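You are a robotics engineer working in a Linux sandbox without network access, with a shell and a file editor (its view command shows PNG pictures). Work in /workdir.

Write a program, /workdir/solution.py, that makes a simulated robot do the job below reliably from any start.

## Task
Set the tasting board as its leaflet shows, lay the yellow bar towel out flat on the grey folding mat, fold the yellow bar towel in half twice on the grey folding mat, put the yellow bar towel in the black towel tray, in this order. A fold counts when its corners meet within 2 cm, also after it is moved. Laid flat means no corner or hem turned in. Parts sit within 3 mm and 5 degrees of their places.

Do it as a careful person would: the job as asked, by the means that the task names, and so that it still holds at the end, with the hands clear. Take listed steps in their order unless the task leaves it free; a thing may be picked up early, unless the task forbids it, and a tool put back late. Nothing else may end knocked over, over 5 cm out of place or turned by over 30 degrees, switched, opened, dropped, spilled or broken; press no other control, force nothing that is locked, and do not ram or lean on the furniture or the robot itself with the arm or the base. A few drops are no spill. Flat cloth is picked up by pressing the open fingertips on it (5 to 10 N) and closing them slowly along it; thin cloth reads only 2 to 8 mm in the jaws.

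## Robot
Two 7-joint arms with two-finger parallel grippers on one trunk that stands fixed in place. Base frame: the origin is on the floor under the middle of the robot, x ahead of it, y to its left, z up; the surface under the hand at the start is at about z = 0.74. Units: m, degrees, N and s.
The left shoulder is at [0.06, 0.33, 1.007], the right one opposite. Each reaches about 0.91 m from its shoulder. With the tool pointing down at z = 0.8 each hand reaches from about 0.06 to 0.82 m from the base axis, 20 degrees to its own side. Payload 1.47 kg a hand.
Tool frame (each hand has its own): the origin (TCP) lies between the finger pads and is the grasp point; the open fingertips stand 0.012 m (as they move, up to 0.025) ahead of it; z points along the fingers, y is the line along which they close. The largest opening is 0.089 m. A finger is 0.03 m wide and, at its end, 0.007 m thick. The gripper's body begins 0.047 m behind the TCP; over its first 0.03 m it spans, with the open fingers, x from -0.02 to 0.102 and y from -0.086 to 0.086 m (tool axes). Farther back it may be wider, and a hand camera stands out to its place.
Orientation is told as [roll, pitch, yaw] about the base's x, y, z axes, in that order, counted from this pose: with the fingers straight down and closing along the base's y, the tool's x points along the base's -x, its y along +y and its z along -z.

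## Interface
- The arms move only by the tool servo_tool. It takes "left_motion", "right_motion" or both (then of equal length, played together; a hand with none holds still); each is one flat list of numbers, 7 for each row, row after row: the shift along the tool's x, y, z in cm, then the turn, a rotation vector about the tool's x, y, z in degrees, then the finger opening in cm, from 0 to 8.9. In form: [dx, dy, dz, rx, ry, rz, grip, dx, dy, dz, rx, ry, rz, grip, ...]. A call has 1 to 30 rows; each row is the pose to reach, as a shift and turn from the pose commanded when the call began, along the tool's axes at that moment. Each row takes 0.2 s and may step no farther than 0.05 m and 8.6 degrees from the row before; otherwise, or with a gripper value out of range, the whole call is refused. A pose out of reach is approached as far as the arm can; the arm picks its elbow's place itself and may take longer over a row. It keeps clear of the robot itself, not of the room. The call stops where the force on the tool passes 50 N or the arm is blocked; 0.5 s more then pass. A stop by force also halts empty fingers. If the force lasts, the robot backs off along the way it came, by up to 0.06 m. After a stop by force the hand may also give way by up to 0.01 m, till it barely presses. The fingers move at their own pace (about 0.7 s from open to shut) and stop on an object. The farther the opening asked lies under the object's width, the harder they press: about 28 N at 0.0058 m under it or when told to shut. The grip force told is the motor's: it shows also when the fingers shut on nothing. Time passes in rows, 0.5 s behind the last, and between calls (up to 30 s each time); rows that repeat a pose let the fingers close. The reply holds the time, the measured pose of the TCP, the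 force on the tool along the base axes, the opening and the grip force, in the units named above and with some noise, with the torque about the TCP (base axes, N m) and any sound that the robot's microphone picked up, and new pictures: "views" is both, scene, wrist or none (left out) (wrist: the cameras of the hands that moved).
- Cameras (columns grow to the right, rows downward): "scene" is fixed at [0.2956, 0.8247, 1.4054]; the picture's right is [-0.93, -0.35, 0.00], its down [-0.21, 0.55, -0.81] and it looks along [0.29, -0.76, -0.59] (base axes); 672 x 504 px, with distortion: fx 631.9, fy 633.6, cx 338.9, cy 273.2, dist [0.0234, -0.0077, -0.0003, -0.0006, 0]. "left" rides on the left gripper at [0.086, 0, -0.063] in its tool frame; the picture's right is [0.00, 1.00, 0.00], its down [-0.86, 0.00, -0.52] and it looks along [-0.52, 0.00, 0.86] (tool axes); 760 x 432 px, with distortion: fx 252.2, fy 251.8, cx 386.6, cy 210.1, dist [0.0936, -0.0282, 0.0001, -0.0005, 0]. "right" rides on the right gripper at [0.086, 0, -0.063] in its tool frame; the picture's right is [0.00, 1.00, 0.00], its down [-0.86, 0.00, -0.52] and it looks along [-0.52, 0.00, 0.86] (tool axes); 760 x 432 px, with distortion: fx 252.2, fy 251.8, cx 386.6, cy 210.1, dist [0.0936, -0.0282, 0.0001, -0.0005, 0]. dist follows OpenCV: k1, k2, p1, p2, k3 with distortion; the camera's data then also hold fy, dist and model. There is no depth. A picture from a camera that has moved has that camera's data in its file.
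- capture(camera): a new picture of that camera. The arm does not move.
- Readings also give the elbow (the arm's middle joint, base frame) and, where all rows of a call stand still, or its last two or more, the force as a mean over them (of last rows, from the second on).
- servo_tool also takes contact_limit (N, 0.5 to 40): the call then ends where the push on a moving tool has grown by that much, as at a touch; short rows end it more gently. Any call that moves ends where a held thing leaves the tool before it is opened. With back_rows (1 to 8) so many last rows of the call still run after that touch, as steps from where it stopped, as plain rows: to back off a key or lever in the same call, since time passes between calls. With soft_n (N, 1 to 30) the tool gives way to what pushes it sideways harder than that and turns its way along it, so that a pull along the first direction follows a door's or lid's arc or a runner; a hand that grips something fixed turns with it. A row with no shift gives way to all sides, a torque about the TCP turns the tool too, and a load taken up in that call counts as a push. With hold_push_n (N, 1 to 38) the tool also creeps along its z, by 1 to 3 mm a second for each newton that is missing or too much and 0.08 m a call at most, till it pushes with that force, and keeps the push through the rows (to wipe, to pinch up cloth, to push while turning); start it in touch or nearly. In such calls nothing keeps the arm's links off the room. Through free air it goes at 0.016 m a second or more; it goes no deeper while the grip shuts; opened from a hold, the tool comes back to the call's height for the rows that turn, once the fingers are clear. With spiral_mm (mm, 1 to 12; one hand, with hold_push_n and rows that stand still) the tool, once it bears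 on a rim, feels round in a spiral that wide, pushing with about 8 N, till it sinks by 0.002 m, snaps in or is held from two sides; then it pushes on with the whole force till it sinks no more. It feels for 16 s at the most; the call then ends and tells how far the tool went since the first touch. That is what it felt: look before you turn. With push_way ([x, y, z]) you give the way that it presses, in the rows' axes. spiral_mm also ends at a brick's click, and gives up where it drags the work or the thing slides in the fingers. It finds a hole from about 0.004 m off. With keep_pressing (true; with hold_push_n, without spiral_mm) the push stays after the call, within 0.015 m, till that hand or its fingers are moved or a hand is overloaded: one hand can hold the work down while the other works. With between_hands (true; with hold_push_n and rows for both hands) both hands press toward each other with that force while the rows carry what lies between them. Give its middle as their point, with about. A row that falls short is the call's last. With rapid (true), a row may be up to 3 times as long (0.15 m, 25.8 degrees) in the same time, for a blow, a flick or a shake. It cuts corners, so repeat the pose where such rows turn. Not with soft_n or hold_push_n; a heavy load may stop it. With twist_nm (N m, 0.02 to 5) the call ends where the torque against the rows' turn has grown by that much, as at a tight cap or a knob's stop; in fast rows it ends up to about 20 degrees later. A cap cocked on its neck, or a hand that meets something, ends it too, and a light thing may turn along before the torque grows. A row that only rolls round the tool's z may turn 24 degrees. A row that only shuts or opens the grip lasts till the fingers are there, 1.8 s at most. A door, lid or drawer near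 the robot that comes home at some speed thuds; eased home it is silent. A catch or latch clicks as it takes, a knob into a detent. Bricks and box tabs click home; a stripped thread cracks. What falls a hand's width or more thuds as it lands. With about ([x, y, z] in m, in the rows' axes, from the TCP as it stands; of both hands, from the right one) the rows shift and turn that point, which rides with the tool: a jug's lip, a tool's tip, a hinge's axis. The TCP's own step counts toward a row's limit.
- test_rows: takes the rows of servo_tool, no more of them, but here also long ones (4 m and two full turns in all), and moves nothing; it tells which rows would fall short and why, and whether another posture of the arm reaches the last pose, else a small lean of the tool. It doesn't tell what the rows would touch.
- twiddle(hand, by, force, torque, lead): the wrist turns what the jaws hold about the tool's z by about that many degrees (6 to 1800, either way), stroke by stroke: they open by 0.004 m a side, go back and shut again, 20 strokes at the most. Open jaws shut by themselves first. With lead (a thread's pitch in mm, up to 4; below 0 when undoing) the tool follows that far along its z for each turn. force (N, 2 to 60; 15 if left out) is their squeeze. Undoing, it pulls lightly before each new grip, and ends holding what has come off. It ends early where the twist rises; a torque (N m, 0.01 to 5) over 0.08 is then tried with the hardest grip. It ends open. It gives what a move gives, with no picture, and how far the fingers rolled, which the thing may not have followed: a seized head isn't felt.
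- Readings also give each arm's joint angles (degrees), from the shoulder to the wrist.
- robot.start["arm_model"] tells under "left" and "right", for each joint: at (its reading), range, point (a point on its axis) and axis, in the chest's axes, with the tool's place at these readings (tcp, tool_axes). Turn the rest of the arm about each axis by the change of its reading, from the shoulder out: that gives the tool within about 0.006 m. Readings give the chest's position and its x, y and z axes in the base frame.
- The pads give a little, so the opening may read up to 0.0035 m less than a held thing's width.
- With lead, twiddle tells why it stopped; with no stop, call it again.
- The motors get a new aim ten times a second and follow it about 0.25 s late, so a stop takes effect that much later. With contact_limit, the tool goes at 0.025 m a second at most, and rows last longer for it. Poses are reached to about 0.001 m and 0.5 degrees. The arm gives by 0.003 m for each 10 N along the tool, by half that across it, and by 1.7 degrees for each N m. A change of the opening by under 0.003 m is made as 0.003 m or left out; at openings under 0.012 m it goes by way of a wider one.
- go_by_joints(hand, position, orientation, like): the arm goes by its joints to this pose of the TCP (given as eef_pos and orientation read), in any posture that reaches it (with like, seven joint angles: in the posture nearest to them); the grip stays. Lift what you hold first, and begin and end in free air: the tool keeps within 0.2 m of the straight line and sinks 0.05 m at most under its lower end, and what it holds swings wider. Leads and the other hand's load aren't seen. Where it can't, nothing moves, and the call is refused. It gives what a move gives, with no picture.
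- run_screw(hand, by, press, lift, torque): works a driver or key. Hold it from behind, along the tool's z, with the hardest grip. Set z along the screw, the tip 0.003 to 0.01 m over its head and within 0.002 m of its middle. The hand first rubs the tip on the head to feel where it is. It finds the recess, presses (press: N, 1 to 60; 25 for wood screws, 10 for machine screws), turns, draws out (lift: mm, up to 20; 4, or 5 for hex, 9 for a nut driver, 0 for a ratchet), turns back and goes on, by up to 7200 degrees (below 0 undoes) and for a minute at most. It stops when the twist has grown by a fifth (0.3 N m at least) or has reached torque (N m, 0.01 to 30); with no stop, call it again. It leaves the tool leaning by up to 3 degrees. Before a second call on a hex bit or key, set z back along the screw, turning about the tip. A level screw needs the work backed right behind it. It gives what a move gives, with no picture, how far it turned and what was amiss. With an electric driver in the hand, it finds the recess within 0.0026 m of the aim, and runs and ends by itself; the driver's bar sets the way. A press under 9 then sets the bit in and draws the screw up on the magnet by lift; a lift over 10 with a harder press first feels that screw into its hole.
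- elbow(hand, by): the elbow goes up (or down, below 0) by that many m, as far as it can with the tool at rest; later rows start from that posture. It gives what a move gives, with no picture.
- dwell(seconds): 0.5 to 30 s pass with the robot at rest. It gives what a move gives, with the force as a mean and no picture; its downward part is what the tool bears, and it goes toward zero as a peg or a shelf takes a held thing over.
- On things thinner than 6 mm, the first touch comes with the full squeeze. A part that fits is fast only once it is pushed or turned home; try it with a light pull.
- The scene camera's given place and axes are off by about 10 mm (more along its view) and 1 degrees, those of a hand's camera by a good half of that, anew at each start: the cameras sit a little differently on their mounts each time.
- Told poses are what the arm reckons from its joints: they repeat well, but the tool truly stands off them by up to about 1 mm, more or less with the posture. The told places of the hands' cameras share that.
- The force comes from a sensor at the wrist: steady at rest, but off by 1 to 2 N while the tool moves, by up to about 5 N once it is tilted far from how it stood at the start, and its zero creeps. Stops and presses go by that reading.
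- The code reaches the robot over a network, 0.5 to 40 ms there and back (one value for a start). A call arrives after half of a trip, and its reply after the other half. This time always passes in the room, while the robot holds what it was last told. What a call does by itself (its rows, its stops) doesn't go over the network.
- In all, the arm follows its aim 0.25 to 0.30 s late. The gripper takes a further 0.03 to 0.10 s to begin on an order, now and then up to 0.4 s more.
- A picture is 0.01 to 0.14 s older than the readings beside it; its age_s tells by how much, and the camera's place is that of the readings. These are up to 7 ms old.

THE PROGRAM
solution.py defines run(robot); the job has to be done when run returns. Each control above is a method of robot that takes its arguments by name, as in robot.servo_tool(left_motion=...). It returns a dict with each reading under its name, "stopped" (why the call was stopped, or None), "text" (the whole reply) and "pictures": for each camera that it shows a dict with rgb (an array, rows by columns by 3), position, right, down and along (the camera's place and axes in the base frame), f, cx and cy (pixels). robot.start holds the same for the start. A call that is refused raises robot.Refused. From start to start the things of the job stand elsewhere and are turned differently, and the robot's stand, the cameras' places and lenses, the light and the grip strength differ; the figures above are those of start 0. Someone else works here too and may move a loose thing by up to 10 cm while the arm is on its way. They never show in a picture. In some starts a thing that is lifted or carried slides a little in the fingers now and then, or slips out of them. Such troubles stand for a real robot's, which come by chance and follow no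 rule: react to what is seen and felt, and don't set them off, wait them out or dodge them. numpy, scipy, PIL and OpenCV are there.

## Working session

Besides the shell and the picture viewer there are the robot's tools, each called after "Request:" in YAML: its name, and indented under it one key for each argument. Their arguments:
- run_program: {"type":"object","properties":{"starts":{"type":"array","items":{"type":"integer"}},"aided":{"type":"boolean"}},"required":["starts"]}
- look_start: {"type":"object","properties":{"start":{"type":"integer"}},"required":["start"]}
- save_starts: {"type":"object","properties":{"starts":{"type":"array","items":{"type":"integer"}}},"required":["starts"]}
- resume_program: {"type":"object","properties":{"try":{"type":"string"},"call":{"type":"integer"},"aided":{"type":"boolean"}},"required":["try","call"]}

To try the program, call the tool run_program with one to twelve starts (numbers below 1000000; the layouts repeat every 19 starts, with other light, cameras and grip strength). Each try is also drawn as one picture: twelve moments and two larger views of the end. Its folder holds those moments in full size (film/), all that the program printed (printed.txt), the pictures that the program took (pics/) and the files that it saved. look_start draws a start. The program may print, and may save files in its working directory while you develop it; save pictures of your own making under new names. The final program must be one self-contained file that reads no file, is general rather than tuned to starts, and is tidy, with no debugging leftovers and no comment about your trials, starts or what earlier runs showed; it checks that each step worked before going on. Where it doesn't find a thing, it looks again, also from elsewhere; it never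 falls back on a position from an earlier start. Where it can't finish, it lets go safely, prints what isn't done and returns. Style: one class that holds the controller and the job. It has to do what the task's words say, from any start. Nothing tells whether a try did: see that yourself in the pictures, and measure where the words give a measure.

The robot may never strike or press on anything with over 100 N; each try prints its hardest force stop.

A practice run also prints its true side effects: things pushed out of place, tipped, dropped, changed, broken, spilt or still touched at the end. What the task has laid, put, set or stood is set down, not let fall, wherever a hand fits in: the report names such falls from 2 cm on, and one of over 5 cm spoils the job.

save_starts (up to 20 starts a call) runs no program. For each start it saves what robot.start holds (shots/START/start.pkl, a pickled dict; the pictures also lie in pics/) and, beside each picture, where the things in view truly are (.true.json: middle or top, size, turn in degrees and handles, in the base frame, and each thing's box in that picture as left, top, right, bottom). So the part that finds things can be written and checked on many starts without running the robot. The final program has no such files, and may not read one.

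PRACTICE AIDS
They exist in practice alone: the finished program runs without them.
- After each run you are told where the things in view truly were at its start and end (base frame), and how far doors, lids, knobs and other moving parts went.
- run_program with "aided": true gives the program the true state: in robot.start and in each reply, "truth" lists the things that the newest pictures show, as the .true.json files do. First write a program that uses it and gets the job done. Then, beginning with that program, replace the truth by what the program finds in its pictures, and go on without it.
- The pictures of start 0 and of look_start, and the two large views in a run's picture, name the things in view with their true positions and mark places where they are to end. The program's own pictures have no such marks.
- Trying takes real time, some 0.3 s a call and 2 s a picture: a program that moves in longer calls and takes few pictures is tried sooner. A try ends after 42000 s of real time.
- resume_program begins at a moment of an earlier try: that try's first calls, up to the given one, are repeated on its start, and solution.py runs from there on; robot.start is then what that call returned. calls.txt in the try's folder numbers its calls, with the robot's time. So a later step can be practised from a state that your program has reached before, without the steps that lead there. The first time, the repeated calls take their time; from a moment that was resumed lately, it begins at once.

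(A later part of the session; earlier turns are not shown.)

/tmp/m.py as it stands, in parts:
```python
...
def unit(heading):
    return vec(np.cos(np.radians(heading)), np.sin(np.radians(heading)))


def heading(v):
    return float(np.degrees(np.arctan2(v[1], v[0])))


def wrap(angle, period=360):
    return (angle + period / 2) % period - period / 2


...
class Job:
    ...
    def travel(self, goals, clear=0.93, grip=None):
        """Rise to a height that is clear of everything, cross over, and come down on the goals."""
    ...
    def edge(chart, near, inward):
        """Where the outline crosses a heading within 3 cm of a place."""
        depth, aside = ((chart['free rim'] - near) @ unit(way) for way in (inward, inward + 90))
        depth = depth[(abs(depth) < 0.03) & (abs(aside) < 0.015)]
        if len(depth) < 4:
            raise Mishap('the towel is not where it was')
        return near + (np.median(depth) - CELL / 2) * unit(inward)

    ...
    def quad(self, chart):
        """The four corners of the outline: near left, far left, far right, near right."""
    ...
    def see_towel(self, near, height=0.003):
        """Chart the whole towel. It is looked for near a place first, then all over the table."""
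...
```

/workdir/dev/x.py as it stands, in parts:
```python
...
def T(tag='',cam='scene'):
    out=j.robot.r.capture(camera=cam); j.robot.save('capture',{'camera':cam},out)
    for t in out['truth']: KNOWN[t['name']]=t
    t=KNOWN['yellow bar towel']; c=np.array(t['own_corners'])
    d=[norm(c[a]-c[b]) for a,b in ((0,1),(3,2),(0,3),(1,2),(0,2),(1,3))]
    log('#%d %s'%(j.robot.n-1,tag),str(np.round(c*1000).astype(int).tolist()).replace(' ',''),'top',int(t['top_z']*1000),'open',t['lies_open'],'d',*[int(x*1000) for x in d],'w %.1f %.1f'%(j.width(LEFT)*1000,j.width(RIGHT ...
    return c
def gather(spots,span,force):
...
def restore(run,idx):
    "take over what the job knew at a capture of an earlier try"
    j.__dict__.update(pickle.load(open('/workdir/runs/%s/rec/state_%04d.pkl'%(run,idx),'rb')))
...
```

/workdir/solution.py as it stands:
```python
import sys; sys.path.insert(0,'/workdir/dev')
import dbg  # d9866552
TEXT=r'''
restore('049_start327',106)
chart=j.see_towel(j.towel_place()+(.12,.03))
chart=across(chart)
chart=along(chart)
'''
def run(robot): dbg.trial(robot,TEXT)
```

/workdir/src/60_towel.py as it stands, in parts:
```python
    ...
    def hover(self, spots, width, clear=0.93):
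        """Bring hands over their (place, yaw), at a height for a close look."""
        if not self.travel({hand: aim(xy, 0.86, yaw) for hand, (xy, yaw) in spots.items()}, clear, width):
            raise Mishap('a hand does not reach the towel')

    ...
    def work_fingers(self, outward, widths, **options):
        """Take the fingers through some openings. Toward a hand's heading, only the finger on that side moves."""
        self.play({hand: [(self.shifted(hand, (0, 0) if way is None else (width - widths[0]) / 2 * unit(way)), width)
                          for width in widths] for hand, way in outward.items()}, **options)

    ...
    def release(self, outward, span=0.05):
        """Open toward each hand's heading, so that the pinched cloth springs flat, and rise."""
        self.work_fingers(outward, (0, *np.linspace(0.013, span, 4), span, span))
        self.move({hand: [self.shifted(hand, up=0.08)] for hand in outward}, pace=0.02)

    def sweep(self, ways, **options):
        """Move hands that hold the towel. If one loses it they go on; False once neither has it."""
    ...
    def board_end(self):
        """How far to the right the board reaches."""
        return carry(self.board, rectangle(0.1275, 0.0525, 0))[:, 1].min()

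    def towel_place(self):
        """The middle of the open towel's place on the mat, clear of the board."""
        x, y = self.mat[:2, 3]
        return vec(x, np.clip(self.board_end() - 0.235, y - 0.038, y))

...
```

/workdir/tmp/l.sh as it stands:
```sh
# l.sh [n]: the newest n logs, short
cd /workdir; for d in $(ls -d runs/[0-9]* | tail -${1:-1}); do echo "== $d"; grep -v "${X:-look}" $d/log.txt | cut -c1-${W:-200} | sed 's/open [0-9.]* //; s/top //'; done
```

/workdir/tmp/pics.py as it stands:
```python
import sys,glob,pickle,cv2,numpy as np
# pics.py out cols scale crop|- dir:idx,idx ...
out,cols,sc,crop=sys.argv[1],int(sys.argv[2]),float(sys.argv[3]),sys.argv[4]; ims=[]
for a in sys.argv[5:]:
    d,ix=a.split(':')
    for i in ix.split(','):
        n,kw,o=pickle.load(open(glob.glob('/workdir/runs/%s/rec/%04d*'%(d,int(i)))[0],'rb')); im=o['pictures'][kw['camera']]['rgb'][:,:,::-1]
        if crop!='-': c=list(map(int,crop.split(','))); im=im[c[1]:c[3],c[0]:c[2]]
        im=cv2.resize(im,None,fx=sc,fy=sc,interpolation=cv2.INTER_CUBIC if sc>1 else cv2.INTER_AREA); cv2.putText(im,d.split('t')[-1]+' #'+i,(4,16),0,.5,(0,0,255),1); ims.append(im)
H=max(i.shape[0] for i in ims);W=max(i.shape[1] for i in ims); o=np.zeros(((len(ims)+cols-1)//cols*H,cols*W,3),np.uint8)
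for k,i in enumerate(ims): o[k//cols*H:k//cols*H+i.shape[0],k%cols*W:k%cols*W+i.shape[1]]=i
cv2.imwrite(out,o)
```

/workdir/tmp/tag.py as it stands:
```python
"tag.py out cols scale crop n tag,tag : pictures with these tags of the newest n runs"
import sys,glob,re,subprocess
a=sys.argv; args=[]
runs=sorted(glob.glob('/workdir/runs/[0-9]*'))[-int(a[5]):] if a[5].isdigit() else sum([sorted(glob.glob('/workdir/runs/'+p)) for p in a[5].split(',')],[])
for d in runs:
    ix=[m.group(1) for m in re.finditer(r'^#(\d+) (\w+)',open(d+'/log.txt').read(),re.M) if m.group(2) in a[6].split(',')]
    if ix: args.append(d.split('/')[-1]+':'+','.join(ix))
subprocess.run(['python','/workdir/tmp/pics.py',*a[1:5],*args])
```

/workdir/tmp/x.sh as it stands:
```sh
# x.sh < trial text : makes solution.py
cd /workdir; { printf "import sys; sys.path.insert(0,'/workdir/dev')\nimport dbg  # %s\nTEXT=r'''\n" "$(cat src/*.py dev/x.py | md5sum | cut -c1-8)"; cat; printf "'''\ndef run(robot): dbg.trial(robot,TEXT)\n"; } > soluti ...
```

```bash
cd /workdir; cat >> dev/x.py <<'E'
def two(c,way,gap,z,yaw0,lean=0):
    "way: heading from right hand to left"
    return {h:aim(vec(*c)+SIDE[h]*gap/2*unit(way),z,yaw0[h]+way,(lean,0)) for h in HANDS}
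def swing(drop,end,tag,span=.03,lean=0,endup=.005,slide=.08):
    "lift, turn side by side, draw down till the hands are at end"
    line=j.told[LEFT][:2]-j.told[RIGHT][:2]; way=90+wrap(heading(line)-90); gap=norm(line); c=(j.told[LEFT][:2]+j.told[RIGHT][:2])/2
    yaw0={h:j.told[h][3]-way for h in HANDS}; top=vec(*end)+(drop+slide,0)
    dz={h:0 for h in HANDS}
    P=[two(c+s*(top-c),way+s*(90-way),gap,.766+up,yaw0) for s,up in ((0,.5*drop),(.1,.85*drop),(.3,drop+.03),(.65,drop+.035),(1,drop+.035))]
    j.sweep({h:[p[h] for p in P] for h in HANDS},pace=.02,rest=3)
    T('hang'+tag)
    P=[two(vec(*end)+(x,0),90,gap,.766+up,yaw0,le) for x,up,le in ((drop+slide-.01,drop+.015,0),(drop+slide-.13,drop-.025,lean/2),(.025,.03,lean),(0,endup,lean))]
    j.sweep({h:[p[h] for p in P] for h in HANDS},pace=.02,rest=1)
    T('laid'+tag,LEFT)
    j.release(dict.fromkeys(HANDS),span)
def place2(): return min(j.mat[1,3]+.09,j.board_end()-.17)
def across(chart,inset=.022):
    q=j.quad(chart); log('quad',[np.round(c['tip']*1000) for c in q])
    near=(q[0]['tip']+q[3]['tip'])/2; far=(q[1]['tip']+q[2]['tip'])/2; way=heading(far-near); n=unit(way)
    spots={LEFT:(near+inset*n,way+180),RIGHT:(far-inset*n,way-180)}
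    j.hover(spots,.05)
    j.gather(spots,.05,6)
    T('pinched1',RIGHT)
    swing(.18,(j.mat[0,3]-.1,place2()),'1')
    chart=j.see_towel(vec(j.mat[0,3],place2()),.006); T('fold1',RIGHT)
    return chart
def along(chart,inset=.008,span=.056,force=6,tent=.02,back=.025,low=.012,w2=.07,dy=0.):
    q=j.quad(chart); log('quad',[np.round(c['tip']*1000) for c in q])
    near=(q[0]['tip']+q[3]['tip'])/2; far=(q[1]['tip']+q[2]['tip'])/2; way=heading(far-near); n=unit(way)
    N=j.edge(chart,near,way)+inset*n; F=far-back*n+(0,dy)
    j.travel({**REST,RIGHT:aim(N,.86,way-180)},grip=span)
    j.gather({RIGHT:(N,way-180)},span,force)
    j.go(RIGHT,aim(N,.773+tent,way-180),pace=.015,rest=1)
    j.travel({LEFT:aim(F,.86,way+180)},grip=w2)
    T('tent',LEFT)
    j.go(LEFT,aim(F,TABLE+low+.022,way+180),pace=.015,rest=1)
    j.work_fingers({LEFT:None},(w2,*np.linspace(w2,.013,5),0,0,0))
    j.go(RIGHT,aim(N,.775,way-180),pace=.015)
    T('ridge',LEFT)
    swing(.11,(j.mat[0,3]-.06,place2()),'2',.04)
    chart=j.see_towel(vec(j.mat[0,3],place2()),.01); T('fold2',RIGHT)
    return chart
E
sh tmp/x.sh <<'E'
restore('049_start327',106)
chart=j.see_towel(j.towel_place()+(.12,.03))
chart=across(chart)
chart=along(chart)
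E
```

```text
(no output)
```

Request:
resume_program:
  try: "049_start327"
  call: 106
  aided: true

```text
start 327: the program ran to its end; ended at 327 s after 42 calls; force stops 0; side effects: none; picture: runs/058_start327/film.png
truly, at the start (base frame, m): tasting board middle [0.545, 0.254, 0.752], turned -91.0 degrees; orange tasting cup middle [0.428, 0.137, 0.766], turned 104.0 degrees; orange name sign middle [0.337, 0.277, 0.78], turned -70.0 degrees; green tasting cup middle [0.415, 0.376, 0.766], turned -69.0 degrees; green name sign middle [0.43, 0.064, 0.78], turned -18.0 degrees; purple tasting cup middle [0.448, 0.215, 0.766], turned 86.0 degrees; purple name sign middle [0.389, 0.293, 0.78], turned 67.0 degrees; cocoa shaker middle [0.351, 0.099, 0.769], turned -8.0 degrees; yellow bar towel middle [0.739, -0.107, 0.744], its own corners [[0.697, 0.081, 0.741], [0.761, -0.061, 0.743], [0.754, -0.193, 0.744], [0.694, 0.014, 0.742]], 44% lying open; grey folding mat top [0.47, -0.2, 0.74], turned 90.0 degrees; black towel tray inside top [0.72, 0.255, 0.744], turned 90.0 degrees; black towel tray middle [0.72, 0.255, 0.752], turned -90.0 degrees
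truly, at the end (base frame, m): tasting board middle [0.545, 0.254, 0.752], turned -91.0 degrees; orange tasting cup middle [0.428, 0.137, 0.766], turned 104.0 degrees; orange name sign middle [0.337, 0.277, 0.78], turned -70.0 degrees; green tasting cup middle [0.415, 0.376, 0.766], turned -69.0 degrees; green name sign middle [0.43, 0.064, 0.78], turned -18.0 degrees; purple tasting cup middle [0.448, 0.215, 0.766], turned 86.0 degrees; purple name sign middle [0.389, 0.293, 0.78], turned 67.0 degrees; cocoa shaker middle [0.351, 0.099, 0.769], turned -8.0 degrees; yellow bar towel middle [0.509, -0.162, 0.756], its own corners [[0.461, -0.106, 0.743], [0.633, -0.187, 0.744], [0.606, -0.162, 0.747], [0.482, -0.115, 0.745]], 23% lying open; grey folding mat top [0.47, -0.2, 0.74], turned 90.0 degrees; black towel tray inside top [0.72, 0.255, 0.744], turned 90.0 degrees
```

```bash
cd /workdir; sh tmp/l.sh 1;  python tmp/tag.py tmp/a.png 3 1.2 140,0,640,432 1 pinched1,hang1,laid1,fold1,tent,ridge,hang2,laid2,fold2
```

```text
== runs/058_start327
quad [array([343.,   1.]), array([610.,  -7.]), array([ 604., -416.]), array([ 336., -404.])]
  t256 gather [2.8, 3.1]
#11 pinched1 [[334,-389,741],[603,-392,751],[612,-29,743],[345,-19,745]] 760 d 269 267 370 363 454 453 w 2.8 3.1
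#14 hang1 [[630,31,764],[610,-235,768],[639,-237,766],[642,24,770]] 970 d 266 261 15 29 268 260 w 2.8 3.1
#16 laid1 [[557,33,743],[559,-237,748],[561,-237,750],[556,30,747]] 761 d 270 267 5 2 270 267 w 2.8 3.1
#21 fold1 [[557,33,743],[559,-237,748],[561,-236,750],[556,30,746]] 756 d 270 266 4 3 269 267 w 88.3 88.7
quad [array([359.,  26.]), array([557.,  31.]), array([ 563., -238.]), array([ 360., -252.])]
  t289 gather [2.5]
#29 tent [[540,34,743],[542,-236,748],[543,-234,750],[539,31,746]] 785 d 270 265 4 2 268 267 w 69.8 1.9
#33 ridge [[541,34,743],[542,-237,748],[543,-234,751],[539,31,746]] 774 d 271 265 4 4 268 268 w 0.0 1.9
#35 hang2 [[474,-114,743],[665,-197,746],[649,-190,756],[502,-115,747]] 903 d 208 165 28 20 191 182 w 0.0 1.9
#37 laid2 [[460,-105,743],[621,-188,746],[594,-164,745],[480,-114,743]] 792 d 181 124 21 36 146 159 w 0.0 2.5
#42 fold2 [[461,-106,743],[633,-187,744],[606,-162,747],[482,-115,745]] 794 d 190 132 22 36 155 167 w 88.3 88.3
```

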